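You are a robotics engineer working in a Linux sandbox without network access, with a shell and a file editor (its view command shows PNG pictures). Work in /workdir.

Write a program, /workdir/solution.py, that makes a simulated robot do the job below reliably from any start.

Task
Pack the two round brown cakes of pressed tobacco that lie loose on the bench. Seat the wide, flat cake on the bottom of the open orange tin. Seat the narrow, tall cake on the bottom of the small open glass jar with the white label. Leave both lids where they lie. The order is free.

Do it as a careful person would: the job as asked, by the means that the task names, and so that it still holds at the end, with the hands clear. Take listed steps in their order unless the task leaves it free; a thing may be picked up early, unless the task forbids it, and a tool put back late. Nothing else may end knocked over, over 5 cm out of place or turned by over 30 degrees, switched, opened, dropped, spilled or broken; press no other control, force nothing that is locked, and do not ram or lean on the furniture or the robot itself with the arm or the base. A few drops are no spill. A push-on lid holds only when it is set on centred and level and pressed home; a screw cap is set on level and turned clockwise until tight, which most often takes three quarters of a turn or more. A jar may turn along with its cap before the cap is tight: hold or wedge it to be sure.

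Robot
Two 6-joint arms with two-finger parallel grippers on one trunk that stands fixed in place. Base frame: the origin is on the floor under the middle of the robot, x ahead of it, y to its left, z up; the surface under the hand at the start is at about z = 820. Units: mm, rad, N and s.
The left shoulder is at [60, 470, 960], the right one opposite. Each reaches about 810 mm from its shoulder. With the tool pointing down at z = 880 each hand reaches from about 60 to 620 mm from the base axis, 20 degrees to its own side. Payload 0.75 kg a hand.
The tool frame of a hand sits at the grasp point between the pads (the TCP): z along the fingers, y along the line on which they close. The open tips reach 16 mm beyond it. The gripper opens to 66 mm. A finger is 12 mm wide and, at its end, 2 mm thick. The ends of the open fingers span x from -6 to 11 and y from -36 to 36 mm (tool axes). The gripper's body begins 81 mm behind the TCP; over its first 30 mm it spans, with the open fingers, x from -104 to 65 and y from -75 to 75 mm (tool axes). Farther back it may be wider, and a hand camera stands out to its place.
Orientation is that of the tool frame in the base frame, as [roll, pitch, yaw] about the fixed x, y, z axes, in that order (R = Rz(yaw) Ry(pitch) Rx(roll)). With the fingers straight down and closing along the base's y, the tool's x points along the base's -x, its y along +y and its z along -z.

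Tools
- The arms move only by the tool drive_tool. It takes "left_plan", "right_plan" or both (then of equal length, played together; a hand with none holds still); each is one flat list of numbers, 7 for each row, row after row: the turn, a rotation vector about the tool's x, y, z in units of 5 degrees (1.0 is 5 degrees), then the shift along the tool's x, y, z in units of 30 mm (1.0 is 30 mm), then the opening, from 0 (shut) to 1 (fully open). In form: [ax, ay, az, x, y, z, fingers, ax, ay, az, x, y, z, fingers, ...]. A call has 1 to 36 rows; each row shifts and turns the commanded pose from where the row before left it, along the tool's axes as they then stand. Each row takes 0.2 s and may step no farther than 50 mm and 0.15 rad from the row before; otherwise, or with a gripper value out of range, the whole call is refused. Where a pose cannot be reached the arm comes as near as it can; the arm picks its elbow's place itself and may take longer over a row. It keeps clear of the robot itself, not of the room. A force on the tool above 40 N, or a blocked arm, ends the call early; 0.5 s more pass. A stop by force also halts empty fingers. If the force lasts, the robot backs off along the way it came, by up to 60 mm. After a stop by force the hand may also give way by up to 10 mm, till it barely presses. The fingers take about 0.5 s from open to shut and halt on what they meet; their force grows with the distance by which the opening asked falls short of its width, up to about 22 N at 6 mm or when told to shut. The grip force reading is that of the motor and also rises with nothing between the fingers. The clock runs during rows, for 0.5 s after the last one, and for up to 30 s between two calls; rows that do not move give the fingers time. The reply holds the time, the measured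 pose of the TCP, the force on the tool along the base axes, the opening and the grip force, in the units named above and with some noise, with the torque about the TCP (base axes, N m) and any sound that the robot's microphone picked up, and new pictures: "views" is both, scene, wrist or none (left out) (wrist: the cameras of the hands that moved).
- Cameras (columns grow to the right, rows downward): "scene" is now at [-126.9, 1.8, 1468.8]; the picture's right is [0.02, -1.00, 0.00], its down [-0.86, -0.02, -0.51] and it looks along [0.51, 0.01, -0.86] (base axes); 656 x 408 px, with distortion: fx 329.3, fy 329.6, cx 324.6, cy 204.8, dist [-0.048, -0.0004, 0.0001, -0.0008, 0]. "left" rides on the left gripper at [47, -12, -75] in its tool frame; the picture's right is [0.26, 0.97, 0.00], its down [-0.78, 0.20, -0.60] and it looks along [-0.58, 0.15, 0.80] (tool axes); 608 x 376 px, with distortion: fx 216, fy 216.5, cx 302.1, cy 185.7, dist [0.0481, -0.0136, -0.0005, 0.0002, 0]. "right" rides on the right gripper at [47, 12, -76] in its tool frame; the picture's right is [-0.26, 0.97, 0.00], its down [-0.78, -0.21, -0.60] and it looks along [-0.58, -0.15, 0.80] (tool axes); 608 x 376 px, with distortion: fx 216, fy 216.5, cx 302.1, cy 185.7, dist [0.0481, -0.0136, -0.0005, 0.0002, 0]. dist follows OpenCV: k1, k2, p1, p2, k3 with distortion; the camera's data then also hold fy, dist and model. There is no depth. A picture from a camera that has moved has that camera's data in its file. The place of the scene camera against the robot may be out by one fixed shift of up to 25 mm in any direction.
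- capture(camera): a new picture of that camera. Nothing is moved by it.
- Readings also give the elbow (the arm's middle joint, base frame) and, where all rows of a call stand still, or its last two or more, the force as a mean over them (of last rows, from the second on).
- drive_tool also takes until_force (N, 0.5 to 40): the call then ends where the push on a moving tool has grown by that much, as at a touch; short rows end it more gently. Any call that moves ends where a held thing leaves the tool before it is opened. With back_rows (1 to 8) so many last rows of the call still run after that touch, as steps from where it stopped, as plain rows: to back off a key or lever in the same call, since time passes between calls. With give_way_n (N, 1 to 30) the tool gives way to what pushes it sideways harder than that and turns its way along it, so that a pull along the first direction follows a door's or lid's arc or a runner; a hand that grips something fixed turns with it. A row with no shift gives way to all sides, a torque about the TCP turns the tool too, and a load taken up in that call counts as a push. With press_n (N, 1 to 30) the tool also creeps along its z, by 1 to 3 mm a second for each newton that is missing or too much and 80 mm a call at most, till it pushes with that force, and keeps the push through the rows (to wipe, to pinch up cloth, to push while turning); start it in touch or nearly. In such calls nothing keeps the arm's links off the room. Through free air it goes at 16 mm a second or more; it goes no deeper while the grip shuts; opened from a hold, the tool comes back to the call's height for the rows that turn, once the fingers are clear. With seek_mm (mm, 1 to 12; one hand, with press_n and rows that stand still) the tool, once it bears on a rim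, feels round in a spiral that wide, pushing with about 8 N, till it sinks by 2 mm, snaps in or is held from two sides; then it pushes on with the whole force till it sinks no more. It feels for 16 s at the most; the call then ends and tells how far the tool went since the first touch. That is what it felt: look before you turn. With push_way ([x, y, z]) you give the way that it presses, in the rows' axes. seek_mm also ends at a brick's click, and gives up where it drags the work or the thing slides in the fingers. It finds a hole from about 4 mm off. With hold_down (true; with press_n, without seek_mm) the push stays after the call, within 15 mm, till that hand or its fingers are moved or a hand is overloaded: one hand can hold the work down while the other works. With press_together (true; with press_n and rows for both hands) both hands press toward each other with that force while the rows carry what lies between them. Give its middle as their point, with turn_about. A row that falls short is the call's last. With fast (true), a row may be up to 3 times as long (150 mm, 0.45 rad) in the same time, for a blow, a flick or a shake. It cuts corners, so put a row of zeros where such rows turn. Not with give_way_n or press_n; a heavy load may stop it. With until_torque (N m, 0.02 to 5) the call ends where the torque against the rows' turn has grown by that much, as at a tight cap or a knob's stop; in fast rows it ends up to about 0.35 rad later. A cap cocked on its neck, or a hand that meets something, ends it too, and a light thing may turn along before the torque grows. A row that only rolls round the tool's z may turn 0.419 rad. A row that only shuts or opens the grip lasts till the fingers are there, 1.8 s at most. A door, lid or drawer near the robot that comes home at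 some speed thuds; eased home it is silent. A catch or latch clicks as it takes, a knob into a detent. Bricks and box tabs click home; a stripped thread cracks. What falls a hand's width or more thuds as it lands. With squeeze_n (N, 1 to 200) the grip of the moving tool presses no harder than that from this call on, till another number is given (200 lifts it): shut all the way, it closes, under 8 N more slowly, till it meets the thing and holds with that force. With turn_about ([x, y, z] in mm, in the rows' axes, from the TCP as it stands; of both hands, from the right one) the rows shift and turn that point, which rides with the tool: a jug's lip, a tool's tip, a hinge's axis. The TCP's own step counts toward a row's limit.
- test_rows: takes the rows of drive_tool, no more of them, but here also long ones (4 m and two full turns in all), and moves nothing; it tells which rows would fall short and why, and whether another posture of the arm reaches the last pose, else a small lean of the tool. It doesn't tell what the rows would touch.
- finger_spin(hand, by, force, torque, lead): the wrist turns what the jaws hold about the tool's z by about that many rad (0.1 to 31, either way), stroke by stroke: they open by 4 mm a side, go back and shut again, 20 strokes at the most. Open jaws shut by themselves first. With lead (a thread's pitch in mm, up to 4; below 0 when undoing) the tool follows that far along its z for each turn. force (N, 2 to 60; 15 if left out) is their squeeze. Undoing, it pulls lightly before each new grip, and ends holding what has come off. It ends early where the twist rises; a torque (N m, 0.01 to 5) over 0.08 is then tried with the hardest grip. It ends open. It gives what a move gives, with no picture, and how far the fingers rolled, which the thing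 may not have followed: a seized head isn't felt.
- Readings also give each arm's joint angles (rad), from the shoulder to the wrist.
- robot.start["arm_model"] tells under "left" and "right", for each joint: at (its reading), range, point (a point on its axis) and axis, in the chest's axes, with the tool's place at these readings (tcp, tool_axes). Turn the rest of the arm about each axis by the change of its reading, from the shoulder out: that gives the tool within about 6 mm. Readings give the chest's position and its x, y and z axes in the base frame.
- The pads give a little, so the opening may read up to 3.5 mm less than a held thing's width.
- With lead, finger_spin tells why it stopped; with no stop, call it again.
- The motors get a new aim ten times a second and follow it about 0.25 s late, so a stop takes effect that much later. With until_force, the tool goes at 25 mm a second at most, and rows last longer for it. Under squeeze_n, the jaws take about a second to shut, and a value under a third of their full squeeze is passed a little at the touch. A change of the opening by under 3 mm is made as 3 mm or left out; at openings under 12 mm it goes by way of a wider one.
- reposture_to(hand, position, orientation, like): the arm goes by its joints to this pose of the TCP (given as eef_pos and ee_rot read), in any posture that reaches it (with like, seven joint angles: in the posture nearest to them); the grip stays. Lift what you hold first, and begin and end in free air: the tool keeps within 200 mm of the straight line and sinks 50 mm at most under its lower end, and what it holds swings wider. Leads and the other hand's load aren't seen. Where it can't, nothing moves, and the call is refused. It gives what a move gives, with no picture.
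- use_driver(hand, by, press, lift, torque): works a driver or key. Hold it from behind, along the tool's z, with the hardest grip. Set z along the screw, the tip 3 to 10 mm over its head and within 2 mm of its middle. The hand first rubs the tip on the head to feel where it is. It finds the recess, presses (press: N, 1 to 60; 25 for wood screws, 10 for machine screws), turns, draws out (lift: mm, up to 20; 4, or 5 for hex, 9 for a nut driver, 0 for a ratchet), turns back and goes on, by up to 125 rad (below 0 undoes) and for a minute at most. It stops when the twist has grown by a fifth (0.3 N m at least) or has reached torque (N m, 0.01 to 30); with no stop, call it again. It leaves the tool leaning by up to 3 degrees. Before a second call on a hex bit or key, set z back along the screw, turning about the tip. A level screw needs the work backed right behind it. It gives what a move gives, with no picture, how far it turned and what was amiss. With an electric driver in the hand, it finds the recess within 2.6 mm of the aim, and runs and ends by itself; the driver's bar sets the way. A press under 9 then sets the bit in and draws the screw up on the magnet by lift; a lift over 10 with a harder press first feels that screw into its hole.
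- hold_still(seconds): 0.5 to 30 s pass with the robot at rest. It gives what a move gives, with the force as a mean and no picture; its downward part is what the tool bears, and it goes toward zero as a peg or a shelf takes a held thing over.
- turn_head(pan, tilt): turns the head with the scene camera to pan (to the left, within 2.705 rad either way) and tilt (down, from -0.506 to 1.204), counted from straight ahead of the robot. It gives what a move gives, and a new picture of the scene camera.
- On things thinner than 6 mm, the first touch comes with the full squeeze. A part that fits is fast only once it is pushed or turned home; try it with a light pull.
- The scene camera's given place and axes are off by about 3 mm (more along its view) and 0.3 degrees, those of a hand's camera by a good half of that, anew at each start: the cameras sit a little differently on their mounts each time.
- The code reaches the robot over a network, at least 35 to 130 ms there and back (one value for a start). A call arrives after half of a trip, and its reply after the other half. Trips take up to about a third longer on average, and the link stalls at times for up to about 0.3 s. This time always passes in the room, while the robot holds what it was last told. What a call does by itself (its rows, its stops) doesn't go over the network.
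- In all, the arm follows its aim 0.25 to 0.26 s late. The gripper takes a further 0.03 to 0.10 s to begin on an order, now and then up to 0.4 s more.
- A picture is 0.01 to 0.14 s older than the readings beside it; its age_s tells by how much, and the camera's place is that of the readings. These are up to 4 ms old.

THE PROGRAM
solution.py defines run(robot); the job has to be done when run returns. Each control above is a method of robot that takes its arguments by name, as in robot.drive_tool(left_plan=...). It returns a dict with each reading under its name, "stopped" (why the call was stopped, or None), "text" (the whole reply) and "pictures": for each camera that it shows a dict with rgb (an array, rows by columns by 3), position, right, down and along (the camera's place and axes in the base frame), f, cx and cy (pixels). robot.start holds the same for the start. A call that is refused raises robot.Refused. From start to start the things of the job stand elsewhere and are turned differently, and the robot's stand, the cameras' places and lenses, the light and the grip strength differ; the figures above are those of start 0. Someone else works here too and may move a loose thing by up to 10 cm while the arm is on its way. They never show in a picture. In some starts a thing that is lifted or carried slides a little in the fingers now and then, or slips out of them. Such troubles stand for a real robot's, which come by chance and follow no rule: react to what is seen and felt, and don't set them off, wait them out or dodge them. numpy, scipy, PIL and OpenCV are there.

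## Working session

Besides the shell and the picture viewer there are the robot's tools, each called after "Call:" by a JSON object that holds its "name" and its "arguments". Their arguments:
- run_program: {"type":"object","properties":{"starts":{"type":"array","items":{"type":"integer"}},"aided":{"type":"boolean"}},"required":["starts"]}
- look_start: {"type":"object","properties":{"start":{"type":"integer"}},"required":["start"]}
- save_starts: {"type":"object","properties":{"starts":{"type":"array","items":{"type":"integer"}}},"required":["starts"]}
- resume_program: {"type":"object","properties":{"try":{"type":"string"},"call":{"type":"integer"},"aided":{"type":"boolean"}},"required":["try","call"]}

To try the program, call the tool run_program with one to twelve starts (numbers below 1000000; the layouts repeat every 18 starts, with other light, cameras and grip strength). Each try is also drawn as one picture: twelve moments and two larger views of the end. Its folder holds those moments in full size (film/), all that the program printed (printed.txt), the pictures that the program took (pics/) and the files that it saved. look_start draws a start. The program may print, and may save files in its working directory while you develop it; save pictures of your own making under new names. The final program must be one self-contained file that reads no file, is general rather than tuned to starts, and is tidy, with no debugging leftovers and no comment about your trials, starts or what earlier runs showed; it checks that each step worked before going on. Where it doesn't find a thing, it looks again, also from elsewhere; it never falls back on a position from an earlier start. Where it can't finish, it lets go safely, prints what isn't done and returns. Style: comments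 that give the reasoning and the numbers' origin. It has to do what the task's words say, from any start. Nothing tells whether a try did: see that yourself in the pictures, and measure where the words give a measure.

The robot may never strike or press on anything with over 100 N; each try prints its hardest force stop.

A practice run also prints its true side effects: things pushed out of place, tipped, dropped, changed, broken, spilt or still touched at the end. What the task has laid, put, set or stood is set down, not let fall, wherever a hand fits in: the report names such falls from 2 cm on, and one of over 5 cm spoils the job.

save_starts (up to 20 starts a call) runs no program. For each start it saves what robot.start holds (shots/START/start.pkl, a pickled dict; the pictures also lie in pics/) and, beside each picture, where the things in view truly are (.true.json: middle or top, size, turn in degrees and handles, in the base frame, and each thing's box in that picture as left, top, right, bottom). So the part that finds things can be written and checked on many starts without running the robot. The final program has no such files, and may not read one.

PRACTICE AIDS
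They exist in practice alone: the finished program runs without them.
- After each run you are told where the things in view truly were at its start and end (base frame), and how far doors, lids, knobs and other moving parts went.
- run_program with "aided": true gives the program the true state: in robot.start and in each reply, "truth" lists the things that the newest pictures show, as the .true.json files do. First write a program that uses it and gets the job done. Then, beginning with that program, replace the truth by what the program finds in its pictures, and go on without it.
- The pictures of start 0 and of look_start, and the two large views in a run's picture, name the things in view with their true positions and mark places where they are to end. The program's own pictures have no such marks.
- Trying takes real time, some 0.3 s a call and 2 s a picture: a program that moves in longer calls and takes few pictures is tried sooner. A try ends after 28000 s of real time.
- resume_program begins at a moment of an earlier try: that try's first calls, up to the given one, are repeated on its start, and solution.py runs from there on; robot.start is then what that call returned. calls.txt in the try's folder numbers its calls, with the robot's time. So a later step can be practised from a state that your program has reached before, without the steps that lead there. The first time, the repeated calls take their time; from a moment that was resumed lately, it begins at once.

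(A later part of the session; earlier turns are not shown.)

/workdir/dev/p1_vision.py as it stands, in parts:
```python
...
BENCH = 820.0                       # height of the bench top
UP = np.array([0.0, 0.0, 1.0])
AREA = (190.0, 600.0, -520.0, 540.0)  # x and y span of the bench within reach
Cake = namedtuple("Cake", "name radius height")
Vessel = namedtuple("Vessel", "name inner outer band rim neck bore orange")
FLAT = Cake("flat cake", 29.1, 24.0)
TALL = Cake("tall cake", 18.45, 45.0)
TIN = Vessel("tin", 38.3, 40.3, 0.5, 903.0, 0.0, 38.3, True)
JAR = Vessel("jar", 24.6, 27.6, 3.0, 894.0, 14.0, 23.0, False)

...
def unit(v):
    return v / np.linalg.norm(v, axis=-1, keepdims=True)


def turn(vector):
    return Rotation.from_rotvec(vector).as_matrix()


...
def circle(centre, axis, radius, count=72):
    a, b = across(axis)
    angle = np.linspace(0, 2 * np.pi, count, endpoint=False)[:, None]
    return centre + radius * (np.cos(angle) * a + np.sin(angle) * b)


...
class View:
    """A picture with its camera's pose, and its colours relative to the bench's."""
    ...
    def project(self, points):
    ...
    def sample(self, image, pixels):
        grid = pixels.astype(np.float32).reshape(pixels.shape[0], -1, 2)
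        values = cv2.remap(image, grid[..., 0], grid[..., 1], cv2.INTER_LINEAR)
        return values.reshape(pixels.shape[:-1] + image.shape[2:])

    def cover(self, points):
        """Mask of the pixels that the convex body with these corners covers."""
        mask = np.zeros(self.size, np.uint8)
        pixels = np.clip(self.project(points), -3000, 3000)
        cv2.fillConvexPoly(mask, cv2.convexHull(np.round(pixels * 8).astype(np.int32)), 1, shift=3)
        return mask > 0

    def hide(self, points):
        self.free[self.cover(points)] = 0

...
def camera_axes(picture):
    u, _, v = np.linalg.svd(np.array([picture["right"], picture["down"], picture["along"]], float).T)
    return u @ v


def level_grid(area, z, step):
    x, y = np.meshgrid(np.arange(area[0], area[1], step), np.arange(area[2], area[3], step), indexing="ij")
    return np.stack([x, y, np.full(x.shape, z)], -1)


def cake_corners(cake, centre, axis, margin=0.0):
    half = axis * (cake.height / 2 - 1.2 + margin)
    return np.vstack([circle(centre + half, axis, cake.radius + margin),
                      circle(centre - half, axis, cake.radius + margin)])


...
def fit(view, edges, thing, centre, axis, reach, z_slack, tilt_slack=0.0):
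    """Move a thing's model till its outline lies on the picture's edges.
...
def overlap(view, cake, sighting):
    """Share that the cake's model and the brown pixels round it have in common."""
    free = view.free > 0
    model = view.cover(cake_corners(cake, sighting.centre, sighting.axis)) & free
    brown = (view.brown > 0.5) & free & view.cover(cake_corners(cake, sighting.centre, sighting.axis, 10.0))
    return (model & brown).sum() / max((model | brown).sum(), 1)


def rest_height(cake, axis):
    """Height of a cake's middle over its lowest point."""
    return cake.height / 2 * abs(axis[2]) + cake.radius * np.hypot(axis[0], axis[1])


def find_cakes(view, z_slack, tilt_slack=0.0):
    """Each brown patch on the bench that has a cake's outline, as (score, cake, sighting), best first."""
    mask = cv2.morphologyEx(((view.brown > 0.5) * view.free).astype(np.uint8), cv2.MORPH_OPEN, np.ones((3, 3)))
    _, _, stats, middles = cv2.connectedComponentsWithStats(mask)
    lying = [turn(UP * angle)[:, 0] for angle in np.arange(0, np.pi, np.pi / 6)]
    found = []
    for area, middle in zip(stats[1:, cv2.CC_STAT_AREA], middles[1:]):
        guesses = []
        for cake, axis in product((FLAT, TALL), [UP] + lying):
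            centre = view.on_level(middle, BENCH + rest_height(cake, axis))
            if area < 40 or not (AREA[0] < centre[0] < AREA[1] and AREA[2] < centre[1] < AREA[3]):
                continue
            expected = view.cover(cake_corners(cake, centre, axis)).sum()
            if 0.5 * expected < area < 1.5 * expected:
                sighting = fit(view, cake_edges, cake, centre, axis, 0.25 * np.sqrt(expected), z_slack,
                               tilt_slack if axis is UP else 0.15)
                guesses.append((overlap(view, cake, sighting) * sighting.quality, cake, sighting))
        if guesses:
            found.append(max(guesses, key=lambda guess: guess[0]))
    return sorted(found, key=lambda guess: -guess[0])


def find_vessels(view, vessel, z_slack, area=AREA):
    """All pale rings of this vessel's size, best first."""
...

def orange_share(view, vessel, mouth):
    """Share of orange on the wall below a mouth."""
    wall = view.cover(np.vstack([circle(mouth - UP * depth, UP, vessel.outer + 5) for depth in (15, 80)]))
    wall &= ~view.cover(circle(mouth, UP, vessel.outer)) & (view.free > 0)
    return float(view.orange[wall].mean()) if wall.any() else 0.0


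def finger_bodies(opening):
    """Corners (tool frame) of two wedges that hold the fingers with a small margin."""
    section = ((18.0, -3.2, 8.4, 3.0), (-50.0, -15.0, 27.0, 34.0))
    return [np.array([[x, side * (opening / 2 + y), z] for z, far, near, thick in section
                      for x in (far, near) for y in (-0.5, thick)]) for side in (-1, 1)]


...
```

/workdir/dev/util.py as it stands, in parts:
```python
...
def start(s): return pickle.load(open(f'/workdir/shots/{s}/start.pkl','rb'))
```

View /tmp/b.png

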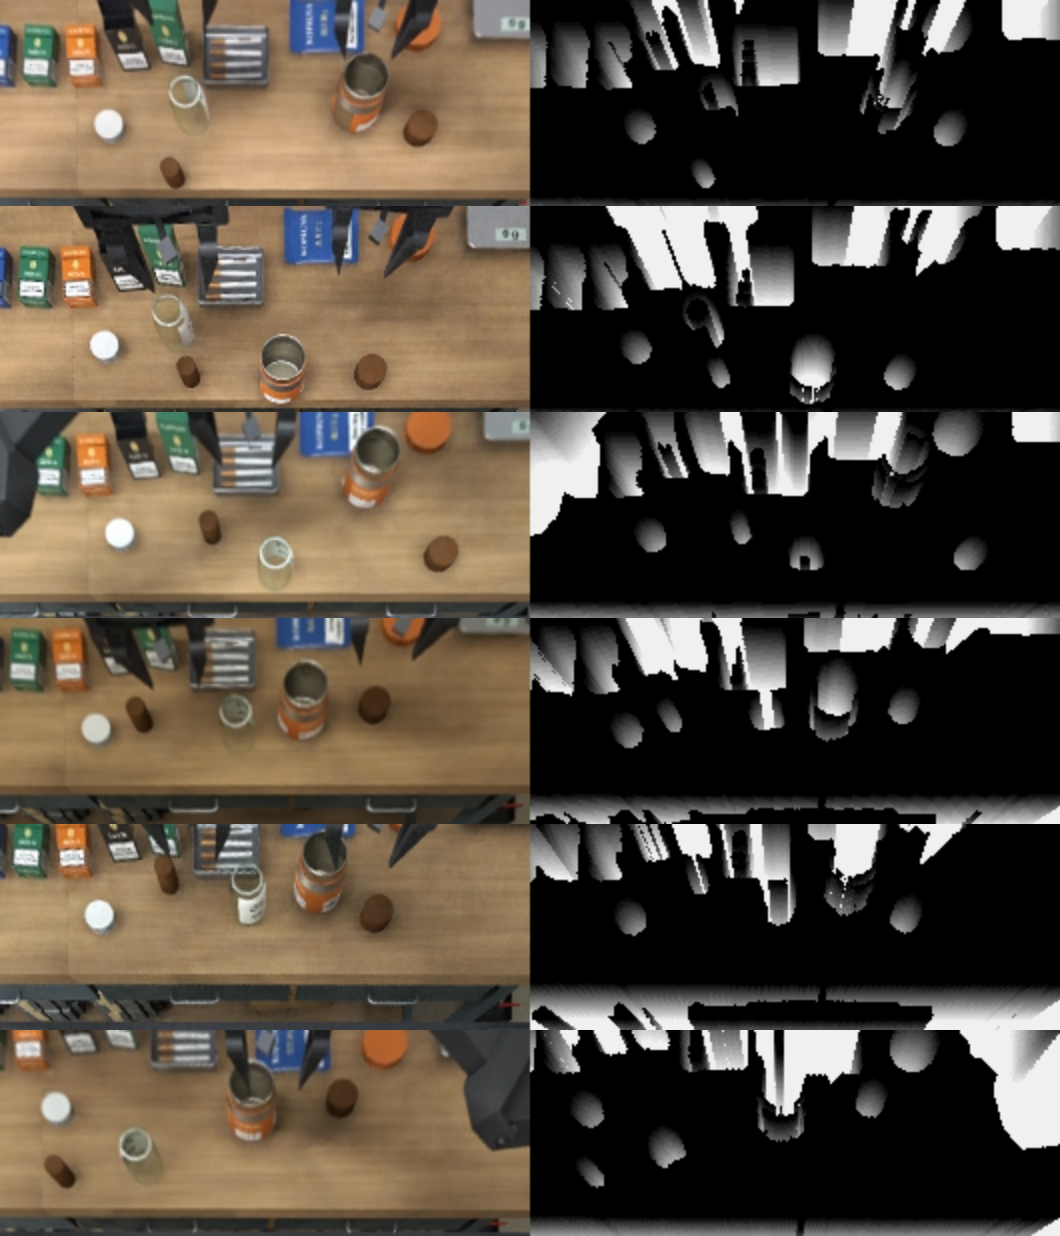

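```bash
cd /workdir && python3 - <<'E'
s=open('dev/p1_vision.py').read()
s=s.replace('Vessel = namedtuple("Vessel", "name inner outer band rim neck bore orange")','Vessel = namedtuple("Vessel", "name inner outer band rim neck body play orange")')
s=s.replace('TIN = Vessel("tin", 38.3, 40.3, 0.5, 903.0, 0.0, 38.3, True)','TIN = Vessel("tin", 38.3, 40.3, 0.5, 903.0, 0.0, 46.0, 2.0, True)')
s=s.replace('JAR = Vessel("jar", 24.6, 27.6, 3.0, 894.0, 14.0, 23.0, False)','JAR = Vessel("jar", 24.6, 27.6, 3.0, 894.0, 14.0, 33.0, 1.0, False)')
s=s.replace('''                guesses.append((overlap(view, cake, sighting) * sighting.quality, cake, sighting))''','''                score = overlap(view, cake, sighting) * sighting.quality
                guesses.append((score if axis is UP else score - 0.05, cake, sighting))''')
s=s.replace('''def orange_share(''','''def find_mouth(view, vessel, z_slack, area=AREA):
    """The best ring that has this vessel's size and wall, or None."""
    found = [(strength * s.quality, s) for strength, s, orange in find_vessels(view, vessel, z_slack, area)
             if s.quality > 0.5 and s.seen > 0.3 and (orange > 0.05) == vessel.orange]
    score, sighting = max(found, key=lambda f: f[0], default=(0, None))
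    return sighting if score > 0.12 else None


def orange_share(''')
open('dev/p1_vision.py','w').write(s)
E
cat > dev/p2_arm.py <<'E'


TIP = np.array([2.6, 0.0, 16.0])
OPEN = 66.0
DOWN = np.diag([-1.0, 1.0, -1.0])


class Setback(Exception):
    """A step did not work out; the job is taken up again from a fresh look."""


def about_z(angle):
    return turn(UP * angle)


def tool_axes(heading, lean):
    return about_z(heading) @ turn([0, -lean, 0]) @ DOWN


def level(vector):
    return vector * [1, 1, 0]


def length(vector):
    return float(np.linalg.norm(vector))


def swing(source, target):
    """The least turn that takes one direction into another."""
    return Rotation.align_vectors([target], [source])[0].as_matrix()


class Arm:
    def __init__(self, robot, side):
        self.robot, self.side = robot, side
        model = robot.start["arm_model"][side]
        joints = np.array(model["point"])
        self.shoulder = joints[1] + robot.start["chest position"]
        self.span = length(joints[3] - joints[1]) + length(joints[5] - joints[3])
        self.hand = length(np.array(model["tcp"]) - joints[5])
        self.skew = np.eye(3)
        self.grip = OPEN
        self.read(robot.start)
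        self.aim, self.aim_axes = self.position, self.read_axes
        picture = robot.start["pictures"][side]
        self.camera = self.read_axes.T @ (picture["position"] - self.position)
        self.camera_axes = self.read_axes.T @ camera_axes(picture)
        self.tips_found = False

    def read(self, reply):
        self.reply = reply
        self.position = np.array(reply[self.side + "_eef_pos"], float)
        self.read_axes = Rotation.from_euler("xyz", reply[self.side + "_ee_rot"]).as_matrix()
        self.opening = reply[self.side + "_grip_width"]

    def bearing(self, point):
        return np.arctan2(point[1] - self.shoulder[1], point[0] - self.shoulder[0])

    def skew_at(self, point):
        waist = about_z(self.bearing(point))
        return waist @ self.skew @ waist.T

    @property
    def axes(self):
        return self.skew_at(self.position) @ self.read_axes

    @property
    def tips(self):
        return self.position + self.axes @ TIP

    def learn_vertical(self, sighting):
        """Take a standing thing's axis as the vertical; gives the sighting as it is then."""
        fix, waist = swing(sighting.axis, UP), about_z(self.bearing(self.position))
        self.skew = waist.T @ fix @ waist @ self.skew
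        return sighting._replace(centre=self.position + fix @ (sighting.centre - self.position), axis=UP)

    def spare_reach(self, position, axes):
        return self.span - length(position - self.hand * axes[:, 2] - self.shoulder)

    def send(self, aim, aim_axes, step, look=False, wait=1, **options):
        shift = aim - self.aim
        twist = Rotation.from_matrix(self.aim_axes.T @ aim_axes).as_rotvec()
        count = int(np.clip(np.ceil(max(length(shift) / step, length(twist) / 0.12)), 1, 36 - wait))
        plan = []
        for i in range(count):
            axes = self.aim_axes @ turn(twist * i / count)
            plan += [*(twist / count / np.radians(5)), *(axes.T @ shift / count / 30), self.grip / OPEN]
        plan += [0, 0, 0, 0, 0, 0, self.grip / OPEN] * wait
        if look:
            options["views"] = "wrist"
        self.read(self.robot.drive_tool(**{self.side + "_plan": [float(v) for v in plan]}, **options))
        self.aim, self.aim_axes = aim, aim_axes
        if self.reply["stopped"]:
            self.aim, self.aim_axes = self.position, self.read_axes
            raise Setback(f"{self.side} arm stopped: {self.reply['stopped']}")

    def travel(self, position, axes, step=30.0, **options):
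        self.send(position, self.skew_at(position).T @ axes, step, **options)

    def creep(self, position, axes, step=12.0, **options):
        sideways = about_z(self.bearing(position))[:, 1]
        lag = self.aim - self.position
        wanted = (position - self.position) @ sideways
        if abs(wanted) > 0.5:
            play = 0.003 * length(level(position - self.shoulder))
            lag = lag + sideways * (np.sign(wanted) * max(play, np.sign(wanted) * lag @ sideways) - lag @ sideways)
        aim_axes = self.skew_at(position).T @ axes @ self.read_axes.T @ self.aim_axes
        self.send(position + lag, aim_axes, step, **options)

    def set_grip(self, opening, **options):
        self.grip = float(np.clip(opening, 0, OPEN))
        self.send(self.aim, self.aim_axes, 1.0, wait=3, **options)

    def picture(self):
        if self.side not in self.reply.get("pictures", {}):
            self.reply = {**self.reply, "pictures": self.robot.capture(camera=self.side)["pictures"]}
        return self.reply["pictures"][self.side]

    def view(self):
        axes = self.axes
        return View(self.picture(), self.position + axes @ self.camera, axes @ self.camera_axes,
                    [self.position + body @ axes.T for body in finger_bodies(self.opening)])

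    def find_fingertips(self):
        view = View(self.picture(), self.camera, self.camera_axes)
        tips = fit(view, finger_edges, self.opening, np.zeros(3), UP, 8.0, 3.0)
        dbg("tips", tips.centre, tips.quality)  # DBG
        if tips.quality > 0.6 and length(tips.centre) < 7:
            self.camera, self.tips_found = self.camera - tips.centre, True
E
cat > dev/p3_job.py <<'E'


DEPTH = 7.0
SQUEEZE = 6.0
CARRY = 935.0
HOVER = 120.0
SPARE = 20.0
LEANS = np.radians(np.arange(0, 37, 3))
ATTEMPTS = 8


class Bench:
    """What the looks at the bench have shown."""

    def __init__(self):
        self.places, self.views = {}, {}

    def search(self, views, wanted):
        for view in views:
            for vessel in {TIN, JAR} - set(self.places):
                mouth = find_mouth(view, vessel, 3.0)
                if mouth:
                    self.places[vessel] = mouth.centre
            for score, cake, sighting in find_cakes(view, 3.0):
                if score > 0.5 and cake not in self.places and not self.in_vessel(sighting.centre):
                    self.places[cake], self.views[cake] = sighting.centre, view
            dbg("survey", {k.name: v.round().tolist() for k, v in self.places.items()})  # DBG
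            if wanted <= set(self.places):
                return True
        return False

    def in_vessel(self, point):
        return any(length(level(point - self.places[v])) < v.body for v in (TIN, JAR) if v in self.places)

    def obstacles(self, cake):
        """Points on the highest surface that the picture allows for all things but this cake."""
        view = self.views[cake]
        taken = cv2.morphologyEx(1 - cv2.medianBlur(view.wood, 3), cv2.MORPH_CLOSE, np.ones((5, 5)))
        taken[view.cover(self.places[cake] + 36.0 * SPHERE)] = 0
        grid = level_grid(AREA, BENCH, 5.0)
        tops, rising = grid.copy(), np.ones(grid.shape[:2], bool)
        for height in np.arange(0, 110, 6):
            rising &= view.sample(taken, view.project(grid + UP * height)) > 0.5
            tops[rising, 2] += 6
        for vessel in {TIN, JAR} & set(self.places):
            tops[np.linalg.norm(level(grid - self.places[vessel]), axis=-1) < vessel.body, 2] = vessel.rim + vessel.neck
        return tops[tops[..., 2] > BENCH]


SPHERE = np.vstack([circle(np.zeros(3), axis, 1.0, 16) for axis in np.eye(3)])


def hand_points(arm, opening):
    """Points on the lower surfaces of fingers, body and camera, in the tool frame."""
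    fingers = [low + share * (high - low) for body in finger_bodies(opening)
               for low, high in zip(body[:4], body[4:]) for share in np.linspace(0, 1.4, 8)]
    body = level_grid((-104, 66, -75, 76), -81.0, 21.0).reshape(-1, 3)
    return np.vstack([fingers, body, arm.camera + 22.0 * SPHERE])


def clearance(points, obstacles):
    """Least level distance (up to 25 mm) from the points to anything that reaches their height."""
    near = obstacles[np.linalg.norm(level(obstacles - points.mean(0)), axis=1) < 200]
    distance = np.linalg.norm(level(points[:, None] - near), axis=-1)
    return float(distance[near[:, 2] > points[:, None, 2] - 8].min(initial=25.0))


def least_lean(arm, tips):
    """The least outward lean with which the fingertips get to this point, or None."""
    for lean in LEANS:
        axes = tool_axes(arm.bearing(tips), lean)
        if arm.spare_reach(tips - axes @ TIP, axes) > SPARE:
            return lean
    return None


def grip_opening(cake):
    return min(2 * cake.radius + 16, OPEN)


def grip_point(cake, sighting):
    return sighting.centre + UP * (cake.height / 2 - DEPTH)


def above_mouth(cake, vessel, mouth):
    return mouth + UP * (vessel.neck + cake.height + 5)


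class Load:
    """A cake in a hand, with its pose in the tool frame."""

    def __init__(self, arm, cake, sighting):
        self.arm, self.cake, self.width = arm, cake, arm.opening
        self.floor = sighting.centre[2] - rest_height(cake, sighting.axis)
        self.offset = arm.axes.T @ (sighting.centre - arm.position)
        self.direction = arm.axes.T @ sighting.axis

    @property
    def centre(self):
        return self.arm.position + self.arm.axes @ self.offset

    @property
    def axis(self):
        return self.arm.axes @ self.direction

    def is_held(self):
        return abs(self.arm.opening - self.width) < 5

    def look(self, refit=True):
        """Follow the cake if it has slid; gives the hand's view with the cake blanked out."""
        arm, cake = self.arm, self.cake
        if not self.is_held():
            raise Setback(f"the {cake.name} has left the fingers")
        view = arm.view()
        if refit:
            best = None
            for slide, tilt in product((0, 5, -5, 10), (0, 0.25, -0.25)):
                twist = turn(arm.axes[:, 1] * tilt)
                guess = arm.tips + twist @ (self.centre - arm.tips) - UP * slide
                s = fit(view, cake_edges, cake, guess, twist @ self.axis, 8.0, 20.0, 0.15)
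                best = s if best is None or s.quality > best.quality + 0.03 else best
                if best.quality > 0.75:
                    break
            dbg("held", arm.axes.T @ (best.centre - arm.position), np.degrees(best.axis[:2]), best.quality, arm.opening)  # DBG
            if best.quality < 0.55:
                raise Setback(f"the {cake.name} is not seen clearly between the fingers")
            self.offset = arm.axes.T @ (best.centre - arm.position)
            if length(best.axis - self.axis) > np.radians(4):
                self.direction = arm.axes.T @ best.axis
        view.hide(cake_corners(cake, self.centre, self.axis, 1.0))
        return view

    def upright_axes(self, heading):
        """Tool axes with which the cake stands upright and the hand faces this way."""
        return about_z(heading) @ DOWN @ swing(self.direction, np.sign(self.direction[2]) * UP * np.sign(self.direction[2]))


class Job:
    def __init__(self, robot):
        self.robot = robot
        self.arms = [Arm(robot, side) for side in ("left", "right")]
        self.load = None

    def park(self, arm):
        spot = np.array([300.0, np.sign(arm.shoulder[1]) * 300, 1100.0])
        if length(arm.aim - spot) > 1:
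            self.rise(arm, CARRY + 30)
            arm.grip = OPEN
            arm.travel(spot, tool_axes(arm.bearing(spot), 0.0))

    def rise(self, arm, height, **options):
        """Straight up till the fingertips are at this height."""
        if arm.tips[2] < height:
            arm.send(arm.aim + UP * (height - arm.tips[2]), arm.aim_axes, 20.0, **options)

    def head_views(self):
        for pan, tilt in ((0.0, 0.9), (0.4, 1.0), (-0.4, 1.0)):
            yield View(self.robot.turn_head(pan=pan, tilt=tilt)["pictures"]["scene"])

    def hand_views(self):
        for arm in self.arms:
            for x, y in ((300, 330), (420, 200), (330, 40)):
                spot = np.array([x, np.sign(arm.shoulder[1]) * y, 1050.0])
                arm.travel(spot, tool_axes(arm.bearing(spot), 0.0), look=True)
                yield arm.view()
            self.park(arm)

    def nearest_arm(self, *points):
        return min(self.arms, key=lambda arm: max(length(level(p - arm.shoulder)) for p in points))

    def hover(self, arm, cake, guess):
        """Look at the cake from above with the hand's camera."""
        lean = least_lean(arm, guess + UP * HOVER / 2)
        if lean is None:
            raise Setback(f"the {cake.name} is out of reach")
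        axes = tool_axes(arm.bearing(guess), lean)
        arm.grip = OPEN
        arm.travel(guess - axes @ TIP - axes[:, 2] * (HOVER + cake.height / 2), axes, look=True)
        if not arm.tips_found:
            arm.find_fingertips()
        found = find_cakes(arm.view(), 10.0, 0.1)
        dbg("hover", [(round(float(o), 2), c.name, s.centre - guess, s.axis) for o, c, s in found[:3]])  # DBG
        found = [s for score, kind, s in found if kind is cake and score > 0.5 and length(level(s.centre - guess)) < 50]
        if not found:
            raise Setback(f"the {cake.name} is no longer where it was")
        sighting = self.follow(arm, cake, found[0])
        if sighting.axis[2] > 0.95:
            for _ in range(2):
                sighting = self.follow(arm, cake, arm.learn_vertical(sighting))
        return sighting

    def follow(self, arm, cake, last):
        sighting = fit(arm.view(), cake_edges, cake, last.centre, last.axis, 10.0, 20.0, 0.1)
        if sighting.quality < 0.65:
            dbg("lost", sighting)  # DBG
            raise Setback(f"the {cake.name} is no longer where it was")
        return sighting

    def plan_grasp(self, arm, cake, sighting, lean, obstacles):
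        """Tool axes that keep the hand clearest of the other things."""
        tips, points = grip_point(cake, sighting), hand_points(arm, grip_opening(cake))
        options = []
        for spin, more in product(np.radians(np.arange(-90, 91, 15)), (0, 0.1, 0.2)):
            axes = tool_axes(arm.bearing(tips) + spin, lean + more)
            position = tips - axes @ TIP
            if min(arm.spare_reach(position - axes[:, 2] * back, axes) for back in (0, 80)) > SPARE:
                room = clearance(position + points @ axes.T, obstacles)
                options.append((room - 4 * abs(spin) - 50 * more, room, axes))
        if not options:
            raise Setback(f"the {cake.name} is out of reach")
        _, room, axes = max(options, key=lambda option: option[0])
        dbg("grasp", round(room), "lean", np.degrees(np.arccos(-axes[2, 2])), "spin", np.degrees(np.arctan2(-axes[0, 1], axes[1, 1]) - arm.bearing(tips)))  # DBG
        return axes

    def pick(self, arm, cake, sighting, axes):
        """Close in on the cake along the fingers, looking after each step, and lift it."""
        arm.grip = grip_opening(cake)
        arm.travel(grip_point(cake, sighting) - axes @ TIP - axes[:, 2] * 80, axes, look=True)
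        sighting = self.follow(arm, cake, sighting)
        for back, tolerance in ((45, 6.0), (25, 3.0), (DEPTH + 7, 1.3), (0, 1.8)):
            for _ in range(5):
                if back > 20:
                    sighting = self.follow(arm, cake, arm.learn_vertical(sighting))
                arm.creep(grip_point(cake, sighting) - axes @ TIP - axes[:, 2] * back, axes, look=True)
                sighting = self.follow(arm, cake, sighting)
                miss = axes.T @ (arm.tips - grip_point(cake, sighting)) + [0, 0, back]
                dbg("near", back, miss, np.degrees(sighting.axis[:2]), sighting.quality)  # DBG
                if abs(miss[1]) < tolerance and abs(miss[0]) < 1.5 * tolerance and abs(miss[2]) < max(tolerance, back / 4):
                    break
            else:
                raise Setback(f"the fingers did not get round the {cake.name}")
        arm.set_grip(0, squeeze_n=SQUEEZE, look=True)
        if abs(arm.opening - 2 * cake.radius) > 4:
            raise Setback(f"the fingers closed to {arm.opening} mm, which is not the {cake.name}")
        self.load = Load(arm, cake, sighting._replace(axis=UP))
        self.load.look()
        self.rise(arm, CARRY + cake.height, look=True)
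        self.load.look()

    def find_vessel(self, vessel, guess):
        """Carry the cake to the vessel's side, where it does not hide the mouth, and look."""
        load, arm = self.load, self.load.arm
        for _ in range(3):
            axes = load.upright_axes(arm.bearing(guess))
            spot = (level(guess) + UP * (CARRY + load.cake.height / 2) - axes[:, 2] * 15
                    - np.sign(arm.camera[1]) * axes[:, 1] * (vessel.outer + load.cake.radius - 10))
            spot -= level(axes[:, 2]) * 30
            if arm.spare_reach(spot - axes @ load.offset, axes) < 4:
                raise Setback(f"the {vessel.name} is out of reach with this hold")
            arm.travel(spot - axes @ load.offset, axes, step=20.0, look=True)
            view = load.look()
            dbg("rings", [(round(float(a), 2), (s.centre - guess).round(), round(float(s.quality), 2), round(float(s.seen), 2), round(o, 2)) for a, s, o in find_vessels(view, vessel, 10.0)[:2]])  # DBG
            mouth = find_mouth(view, vessel, 10.0)
            if mouth and length(level(mouth.centre - guess)) < 30:
                return mouth.centre
            if mouth:
                guess = mouth.centre
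                continue
            bench = Bench()
            if not bench.search(self.head_views(), {vessel}):
                break
            guess = bench.places[vessel]
        raise Setback(f"the {vessel.name} is no longer where it was")

    def follow_mouth(self, view, vessel, last):
        best = None
        for reach in (6.0, 14.0):
            s = fit(view, rim_edges, vessel, last, UP, reach, 20.0)
            best = s if best is None or s.quality > best.quality else best
        dbg("mouth", best.centre, best.quality, best.seen)  # DBG
        return best.centre if best.quality > 0.65 and best.seen > 0.25 else None

    def line_up(self, vessel, mouth):
        """Bring the cake's bottom to just above the middle of the mouth."""
        load, arm, cake = self.load, self.load.arm, self.load.cake
        for gap, tolerance in ((24, 6.0), (13, 2.5), (5, vessel.play)):
            for _ in range(6):
                axes = load.upright_axes(arm.bearing(mouth))
                offset = UP * (vessel.neck + 5 + cake.height / 2) + axes[:, 2] * (gap - 5) / axes[2, 2]
                position = mouth + offset - axes @ load.offset
                if arm.spare_reach(position, axes) < 4:
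                    raise Setback(f"the {vessel.name} is out of reach with this hold")
                arm.creep(position, axes, look=True)
                mouth = self.follow_mouth(load.look(), vessel, mouth)
                if mouth is None:
                    raise Setback(f"the {vessel.name} is no longer where it was")
                miss = load.centre - mouth - offset
                dbg("above", gap, miss)  # DBG
                if length(level(miss)) < tolerance and miss[2] < gap / 2 + 3:
                    break
            else:
                raise Setback(f"the {cake.name} did not line up with the {vessel.name}")
        return mouth

    def lower_in(self, vessel, mouth):
        """Lower the cake through the mouth till the fingertips are just above the lip, and let go."""
        load, arm, cake = self.load, self.load.arm, self.load.cake
        axes = load.upright_axes(arm.bearing(mouth))
        for _ in range(12):
            left = arm.tips[2] - 5 * abs(axes[2, 0]) - (mouth[2] + vessel.neck + 1.5)
            dbg("in", round(left, 1), level(load.centre - mouth)[:2], arm.aim[2] - arm.position[2], arm.reply[arm.side + "_wrist_force"])  # DBG
            if left < 1.2:
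                break
            if arm.position[2] - arm.aim[2] > 20:
                raise Setback(f"the {cake.name} does not go into the {vessel.name}")
            step = left if left < 8 else min(left - 5, 14)
            arm.creep(arm.position + level(mouth - load.centre) - UP * step, axes, step=6.0, look=True)
            inside = mouth[2] + vessel.neck - (load.centre[2] - cake.height / 2)
            seen = self.follow_mouth(load.look(refit=inside < 8), vessel, mouth)
            mouth = mouth if seen is None else seen
        else:
            raise Setback(f"the {cake.name} does not go into the {vessel.name}")
        for _ in range(3):
            arm.set_grip(load.width + 7)
            dbg("released", arm.opening)  # DBG
            if arm.opening > load.width + 5:
                break
            arm.set_grip(0)
            arm.creep(arm.position + UP * 4, axes)
        self.load = None
        self.rise(arm, CARRY + 15)
        return mouth

    def is_seated(self, arm, cake, vessel, mouth):
        """Look down into the vessel."""
        ray = arm.camera + 160 * unit(np.array([-0.25, 0, 1]))
        for spin in np.radians([0, 60, 110, 160]):
            axes = tool_axes(arm.bearing(mouth) + spin * np.sign(arm.shoulder[1]), np.radians(-10))
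            position = mouth + UP * vessel.neck - axes @ ray
            if arm.spare_reach(position, axes) > SPARE:
                break
        arm.grip = OPEN
        arm.travel(position, axes, look=True)
        view = arm.view()
        ring = find_mouth(view, vessel, 10.0)
        dbg("peer", np.degrees(spin), ring)  # DBG
        return True

    def set_down(self):
        load, arm = self.load, self.load.arm
        dbg("set down")  # DBG
        axes = load.upright_axes(arm.bearing(self.home))
        self.rise(arm, CARRY + load.cake.height)
        arm.travel(level(self.home) + UP * (CARRY + load.cake.height / 2) - axes @ load.offset, axes, step=20.0)
        for gap in (25, 8, 2, -1):
            arm.creep(level(self.home) + UP * (load.floor + gap + load.cake.height / 2) - axes @ load.offset, axes)
        arm.set_grip(grip_opening(load.cake))
        self.load = None

    def attempt(self, cake, vessel):
        bench, wanted = Bench(), {cake, vessel}
        if not bench.search(self.head_views(), wanted) and not bench.search(self.hand_views(), wanted):
            raise Setback("not found: " + ", ".join(thing.name for thing in wanted - set(bench.places)))
        arm = self.nearest_arm(bench.places[cake], bench.places[vessel])
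        for other in self.arms:
            if other is not arm:
                self.park(other)
        sighting = self.hover(arm, cake, bench.places[cake])
        if sighting.axis[2] < 0.95:
            raise Setback(f"the {cake.name} lies on its side")
        shift = level(sighting.centre - bench.places[cake])
        mouth = bench.places[vessel] + shift
        lean = least_lean(arm, above_mouth(cake, vessel, mouth))
        if lean is None:
            raise Setback(f"the {vessel.name} is out of reach")
        axes = self.plan_grasp(arm, cake, sighting, lean, bench.obstacles(cake) + shift)
        self.home = sighting.centre
        self.pick(arm, cake, sighting, axes)
        mouth = self.lower_in(vessel, self.line_up(vessel, self.find_vessel(vessel, mouth)))
        if not self.is_seated(arm, cake, vessel, mouth):
            raise Setback(f"the {cake.name} is not seen on the bottom of the {vessel.name}")

    def withdraw(self):
        """Put down what is held and take both hands out of the way."""
        if self.load and self.load.is_held():
            self.set_down()
        self.load = None
        for arm in self.arms:
            if arm.grip == 0:
                arm.set_grip(OPEN)
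            self.park(arm)

    def pack(self, cake, vessel):
        for _ in range(3):
            try:
                self.withdraw()
                self.attempt(cake, vessel)
                return True
            except (Setback, self.robot.Refused) as setback:
                print(setback)
        return False


def run(robot):
    job = Job(robot)
    for cake, vessel in ((FLAT, TIN), (TALL, JAR)):
        if not job.pack(cake, vessel):
            print(f"Not done: the {cake.name} is not seated in the {vessel.name}.")
    job.withdraw()
E
cat > dev/wrap.py <<'E'


_run = run
_notes = []
_cur = [None]


def dbg(*a):
    with np.printoptions(suppress=True, precision=2, linewidth=250):
        _notes.append(f"{len(_cur[0].log) - 1 if _cur[0] else 0:3d} " + " ".join(f"{x:.2f}" if isinstance(x, (float, np.floating)) else str(x) for x in a))


_print = print


def print(*a):
    dbg("PRINT", *a)
    _print(*a)


class _Log:
    def __init__(self, robot):
        self._r, self.start, self.Refused, self.log = robot, robot.start, robot.Refused, [("start", {}, robot.start)]

    def __getattr__(self, name):
        f = getattr(self._r, name)

        def call(**k):
            r = f(**k)
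            self.log.append((name, k, r))
            return r
        return call


def run(robot):
    import pickle
    r = _cur[0] = _Log(robot)
    try:
        _run(r)
    finally:
        pickle.dump(r.log, open("log.pkl", "wb"))
        open("notes.txt", "w").write("\n".join(_notes) + "\n")
E
cat > dev/build.sh <<'E'
cd /workdir
cat dev/p1_vision.py dev/p2_arm.py dev/p3_job.py | grep -v '# DBG$' > dev/sol.py
cat dev/p1_vision.py dev/p2_arm.py dev/p3_job.py dev/wrap.py > solution.py
python3 -B -c "import solution"; cd dev; python3 -B -c "import sol"
E
python3 - <<'E'
s=open('/workdir/dev/p3_job.py').read()
s=s.replace("swing(self.direction, np.sign(self.direction[2]) * UP * np.sign(self.direction[2]))","swing(self.direction, -UP)")
open('/workdir/dev/p3_job.py','w').write(s)
E
sh dev/build.sh; df -h /workdir | tail -1; du -sh runs/005_start5
```

```text
/dev/vda        252G  1.7G   80G   3% /
44M	runs/005_start5
```

Call:
{"name": "run_program", "arguments": {"starts": [0,3,16,12]}}

```text
start 0: the program ran to its end; ended at 79 s after 49 calls; force stops 0; side effects: none; picture: runs/006_start0/film.png
truly, at the start (base frame, mm): pressed tobacco cake middle [345.0, -285.0, 832.0], turned 77.0 degrees; tin open top [386.0, -156.0, 824.0], turned 45.0 degrees; pressed tobacco cake middle [249.0, 201.0, 842.0], turned -89.0 degrees; jar top [366.0, 165.0, 824.0], turned 41.0 degrees; tobacco tin middle [386.0, -156.0, 861.0], turned 45.0 degrees; sample jar middle [366.0, 165.0, 864.0], turned 41.0 degrees; second flip-top pack lid middle [490.0, 200.0, 915.0], turned to -0.0 degrees (shut 0.0, open 130.0); cigarette middle [450.0, 80.0, 828.0], turned -89.0 degrees; flip-top pack middle [490.0, 200.0, 860.0], turned -98.0 degrees;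 cigarette middle [473.0, 80.0, 828.0], turned -88.0 degrees; flip-top pack lid middle [510.0, 283.0, 904.0], turned to 115.0 degrees (shut 0.0, open 130.0); cigarette tray middle [485.0, 80.0, 829.0], turned -90.0 degrees; cigarette middle [496.0, 80.0, 828.0], turned -91.0 degrees; flip-top pack middle [480.0, 280.0, 860.0], turned -85.0 degrees; tobacco pouch middle [554.0, -100.0, 826.0]; lid middle [350.0, 330.0, 827.0], turned -90.0 degrees
truly, at the end (base frame, mm): pressed tobacco cake middle [383.0, -165.0, 836.0], turned 100.0 degrees; pressed tobacco cake middle [372.0, 166.0, 846.0], turned -90.0 degrees; jar top [371.0, 165.0, 824.0], turned 41.0 degrees; lid middle [350.0, 330.0, 827.0], turned -90.0 degrees; second flip-top pack lid middle [490.0, 200.0, 915.0], turned to -0.0 degrees (shut 0.0, open 130.0); flip-top pack lid middle [510.0, 283.0, 904.0], turned to 115.0 degrees (shut 0.0, open 130.0); sample jar middle [371.0, 165.0, 864.0], turned 41.0 degrees; flip-top pack middle [480.0, 280.0, 860.0], turned -85.0 degrees; tobacco tin middle [386.0, -156.0, 861.0], turned 45.0 degrees; flip-top pack middle [490.0, 200.0, 860.0], turned -98.0 degrees; cigarette pack middle [485.0, 380.0, 831.0], turned -87.0 degrees; cigarette pack middle [485.0, 465.0, 831.0], turned -94.0 degrees; lid middle [550.0, -280.0, 827.0], turned -90.0 degrees; cigarette middle [450.0, 80.0, 828.0], turned -89.0 degrees; cigarette middle [473.0, 80.0, 828.0], turned -88.0 degrees; cigarette tray middle [485.0, 80.0, 829.0], turned -90.0 degrees
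truly, parts that move: second flip-top pack lid turns from 0 (shut) to 130 (open) degrees: -0 at the start, -0 to -0 on the way, -0 at the end; flip-top pack lid turns from 0 (shut) to 130 (open) degrees: 115 at the start, 115 to 115 on the way, 115 at the end; stationery drawer slides from 0 (shut) to 348 (open) mm: 0 at the start, 0 to 0 on the way, 0 at the end; bench scale tare button slides from 0 (shut) to 2 (open) mm: -0 at the start, -0 to -0 on the way, -0 at the end; pouch sealer timer dial turns from 0 (shut) to 120 (open) degrees: 0 at the start, 0 to 0 on the way, 0 at the end; pouch drawer slides from 0 (shut) to 348 (open) mm: 0 at the start, 0 to 0 on the way, 0 at the end; film wrapper power switch turns from 0 (shut) to 90 (open) degrees: 0 at the start, 0 to 0 on the way, 0 at the end
the flat cake is no longer where it was

start 3: the program ran to its end; ended at 84 s after 48 calls; force stops 0; side effects: none; picture: runs/006_start3/film.png
truly, at the start (base frame, mm): pressed tobacco cake middle [279.0, -196.0, 832.0], turned 8.0 degrees; tin open top [264.0, -19.0, 824.0], turned -2.0 degrees; pressed tobacco cake middle [273.0, 162.0, 842.0], turned -140.0 degrees; jar top [355.0, 187.0, 824.0], turned 4.0 degrees; tobacco tin middle [264.0, -19.0, 861.0], turned -2.0 degrees; sample jar middle [355.0, 187.0, 864.0], turned 4.0 degrees; second flip-top pack lid middle [472.0, 200.0, 915.0], turned to -0.0 degrees (shut 0.0, open 130.0); tobacco pouch middle [554.0, -100.0, 826.0]; cigarette middle [432.0, 80.0, 828.0], turned -89.0 degrees; cigarette middle [455.0, 80.0, 828.0], turned -88.0 degrees; flip-top pack middle [472.0, 200.0, 860.0], turned -98.0 degrees; cigarette tray middle [467.0, 80.0, 829.0], turned -90.0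 degrees; cigarette middle [478.0, 80.0, 828.0], turned -91.0 degrees; lid middle [332.0, 330.0, 827.0], turned -90.0 degrees; flip-top pack lid middle [492.0, 283.0, 904.0], turned to 115.0 degrees (shut 0.0, open 130.0); lid middle [550.0, -280.0, 827.0], turned -90.0 degrees
truly, at the end (base frame, mm): pressed tobacco cake middle [310.0, -97.0, 832.0], turned 36.0 degrees; tin open top [264.0, -19.0, 824.0], turned -2.0 degrees; pressed tobacco cake middle [360.0, 194.0, 846.0], turned -177.0 degrees; jar top [355.0, 187.0, 824.0], turned 4.0 degrees; second flip-top pack lid middle [472.0, 200.0, 915.0], turned to -0.0 degrees (shut 0.0, open 130.0); sample jar middle [355.0, 187.0, 864.0], turned 4.0 degrees; lid middle [332.0, 330.0, 827.0], turned -90.0 degrees; flip-top pack lid middle [492.0, 283.0, 904.0], turned to 115.0 degrees (shut 0.0, open 130.0); flip-top pack middle [462.0, 280.0, 860.0], turned -85.0 degrees; flip-top pack middle [472.0, 200.0, 860.0], turned -98.0 degrees; cigarette pack middle [467.0, 380.0, 831.0], turned -87.0 degrees; cigarette pack middle [467.0, 465.0, 831.0], turned -94.0 degrees; cigarette middle [432.0, 80.0, 828.0], turned -89.0 degrees; lid middle [550.0, -280.0, 827.0], turned -90.0 degrees; tobacco tin middle [264.0, -19.0, 861.0], turned -2.0 degrees; cigarette middle [455.0, 80.0, 828.0], turned -88.0 degrees
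truly, parts that move: second flip-top pack lid turns from 0 (shut) to 130 (open) degrees: -0 at the start, -0 to -0 on the way, -0 at the end; flip-top pack lid turns from 0 (shut) to 130 (open) degrees: 115 at the start, 115 to 115 on the way, 115 at the end; stationery drawer slides from 0 (shut) to 348 (open) mm: 0 at the start, 0 to 0 on the way, 0 at the end; pouch drawer slides from 0 (shut) to 348 (open) mm: 0 at the start, 0 to 0 on the way, 0 at the end
the flat cake is no longer where it was
the tin is no longer where it was
right arm stopped: stopped in row 5 (right hand): the held thing left the tool; the commanded pose is now the measured one
Not done: the flat cake is not seated in the tin.

start 16: the program ran to its end; ended at 120 s after 69 calls; force stops 0; side effects: none; picture: runs/006_start16/film.png
truly, at the start (base frame, mm): pressed tobacco cake middle [441.0, -145.0, 832.0], turned 149.0 degrees; tin open top [405.0, 31.0, 824.0], turned -100.0 degrees; pressed tobacco cake middle [288.0, 401.0, 842.0], turned -65.0 degrees; jar top [305.0, 238.0, 824.0], turned 141.0 degrees; tobacco tin middle [405.0, 31.0, 861.0], turned -100.0 degrees; sample jar middle [305.0, 238.0, 864.0], turned 141.0 degrees; second flip-top pack lid middle [560.0, 284.0, 915.0], turned to -0.0 degrees (shut 0.0, open 130.0); lid middle [420.0, 414.0, 827.0], turned -90.0 degrees; flip-top pack lid middle [580.0, 367.0, 904.0], turned to 115.0 degrees (shut 0.0, open 130.0); flip-top pack middle [560.0, 284.0, 860.0], turned -98.0 degrees; tobacco pouch middle [554.0, -50.0, 826.0]; flip-top pack middle [550.0, 364.0, 860.0], turned -85.0 degrees; cigarette middle [520.0, 164.0, 828.0], turned -89.0 degrees; cigarette middle [543.0, 164.0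, 828.0], turned -88.0 degrees; cigarette tray middle [555.0, 164.0, 829.0], turned -90.0 degrees; cigarette middle [566.0, 164.0, 828.0], turned -91.0 degrees
truly, at the end (base frame, mm): pressed tobacco cake middle [411.0, 27.0, 836.0], turned -176.0 degrees; pressed tobacco cake middle [303.0, 240.0, 846.0], turned -87.0 degrees; jar top [305.0, 238.0, 824.0], turned 141.0 degrees; sample jar middle [305.0, 238.0, 864.0], turned 141.0 degrees; lid middle [420.0, 414.0, 827.0], turned -90.0 degrees; second flip-top pack lid middle [560.0, 284.0, 915.0], turned to -0.0 degrees (shut 0.0, open 130.0); flip-top pack lid middle [580.0, 367.0, 904.0], turned to 115.0 degrees (shut 0.0, open 130.0); flip-top pack middle [550.0, 364.0, 860.0], turned -85.0 degrees; flip-top pack middle [560.0, 284.0, 860.0], turned -98.0 degrees; cigarette middle [520.0, 164.0, 828.0], turned -89.0 degrees; tobacco tin middle [405.0, 31.0, 861.0], turned -100.0 degrees; lid middle [550.0, -230.0, 827.0], turned -90.0 degrees; cigarette middle [543.0, 164.0, 828.0], turned -88.0 degrees; cigarette tray middle [555.0, 164.0, 829.0], turned -90.0 degrees; cigarette middle [566.0, 164.0, 828.0], turned -91.0 degrees; cigarette pack middle [555.0, 464.0, 831.0], turned -87.0 degrees
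truly, parts that move: second flip-top pack lid turns from 0 (shut) to 130 (open) degrees: -0 at the start, -0 to -0 on the way, -0 at the end; flip-top pack lid turns from 0 (shut) to 130 (open) degrees: 115 at the start, 115 to 115 on the way, 115 at the end; pouch sealer timer dial turns from 0 (shut) to 120 (open) degrees: 0 at the start, 0 to 0 on the way, 0 at the end; stationery drawer slides from 0 (shut) to 348 (open) mm: 0 at the start, 0 to 0 on the way, 0 at the end; film wrapper power switch turns from 0 (shut) to 90 (open) degrees: 0 at the start, 0 to 0 on the way, 0 at the end; pouch drawer slides from 0 (shut) to 348 (open) mm: 0 at the start, 0 to 0 on the way, 0 at the end; date coder power switch turns from 0 (shut) to 90 (open) degrees: 0 at the start, 0 to 0 on the way, 0 at the end; blanks drawer slides from 0 (shut) to 348 (open) mm: 0 at the start, 0 to 0 on the way, 0 at the end
left arm stopped: stopped in row 6 (left hand): the held thing left the tool; the commanded pose is now the measured one
left arm stopped: stopped in row 8 (left hand): the held thing left the tool; the commanded pose is now the measured one

start 12: the program ran to its end; ended at 94 s after 51 calls; force stops 0; side effects: none; picture: runs/006_start12/film.png
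truly, at the start (base frame, mm): pressed tobacco cake middle [431.0, -220.0, 832.0], turned -157.0 degrees; pressed tobacco cake middle [403.0, 241.0, 842.0], turned -124.0 degrees; jar top [371.0, 49.0, 824.0], turned 67.0 degrees; sample jar middle [371.0, 49.0, 864.0], turned 67.0 degrees; second flip-top pack lid middle [524.0, 200.0, 915.0], turned to -0.0 degrees (shut 0.0, open 130.0); cigarette middle [484.0, 80.0, 828.0], turned -89.0 degrees; tobacco tin middle [411.0, -76.0, 861.0], turned -64.0 degrees; cigarette middle [507.0, 80.0, 828.0], turned -88.0 degrees; flip-top pack middle [524.0, 200.0, 860.0], turned -98.0 degrees; cigarette tray middle [519.0, 80.0, 829.0], turned -90.0 degrees; lid middle [384.0, 330.0, 827.0], turned -90.0 degrees; cigarette middle [530.0, 80.0, 828.0], turned -91.0 degrees; flip-top pack lid middle [544.0, 283.0, 904.0], turned to 115.0 degrees (shut 0.0, open 130.0); flip-top pack middle [514.0, 280.0, 860.0], turned -85.0 degrees; torn cigarette middle [553.0, 80.0, 828.0], turned -87.0 degrees; pouch drawer middle [467.0, 167.0, 702.0], slid to 0.0 (shut 0.0, open 348.0)
truly, at the end (base frame, mm): pressed tobacco cake middle [414.0, -76.0, 836.0], turned -142.0 degrees; pressed tobacco cake middle [367.0, 55.0, 846.0], turned -158.0 degrees; jar top [372.0, 47.0, 824.0], turned 68.0 degrees; lid middle [384.0, 330.0, 827.0], turned -90.0 degrees; second flip-top pack lid middle [524.0, 200.0, 915.0], turned to -0.0 degrees (shut 0.0, open 130.0); flip-top pack lid middle [544.0, 283.0, 904.0], turned to 115.0 degrees (shut 0.0, open 130.0); flip-top pack middle [514.0, 280.0, 860.0], turned -85.0 degrees; flip-top pack middle [524.0, 200.0, 860.0], turned -98.0 degrees; tobacco tin middle [411.0, -76.0, 861.0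], turned -64.0 degrees; sample jar middle [372.0, 47.0, 864.0], turned 68.0 degrees; cigarette pack middle [519.0, 380.0, 831.0], turned -87.0 degrees; cigarette pack middle [519.0, 465.0, 831.0], turned -94.0 degrees; cigarette middle [484.0, 80.0, 828.0], turned -89.0 degrees; lid middle [600.0, -280.0, 827.0], turned -90.0 degrees; cigarette middle [507.0, 80.0, 828.0], turned -88.0 degrees; cigarette tray middle [519.0, 80.0, 829.0], turned -90.0 degrees
truly, parts that move: second flip-top pack lid turns from 0 (shut) to 130 (open) degrees: -0 at the start, -0 to -0 on the way, -0 at the end; flip-top pack lid turns from 0 (shut) to 130 (open) degrees: 115 at the start, 115 to 115 on the way, 115 at the end; pouch drawer slides from 0 (shut) to 348 (open) mm: 0 at the start, 0 to 0 on the way, 0 at the end; pouch sealer timer dial turns from 0 (shut) to 120 (open) degrees: 0 at the start, 0 to 0 on the way, 0 at the end; stationery drawer slides from 0 (shut) to 348 (open) mm: 0 at the start, 0 to 0 on the way, 0 at the end; bench scale tare button slides from 0 (shut) to 2 (open) mm: -0 at the start, -0 to -0 on the way, -0 at the end
the flat cake is no longer where it was
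```

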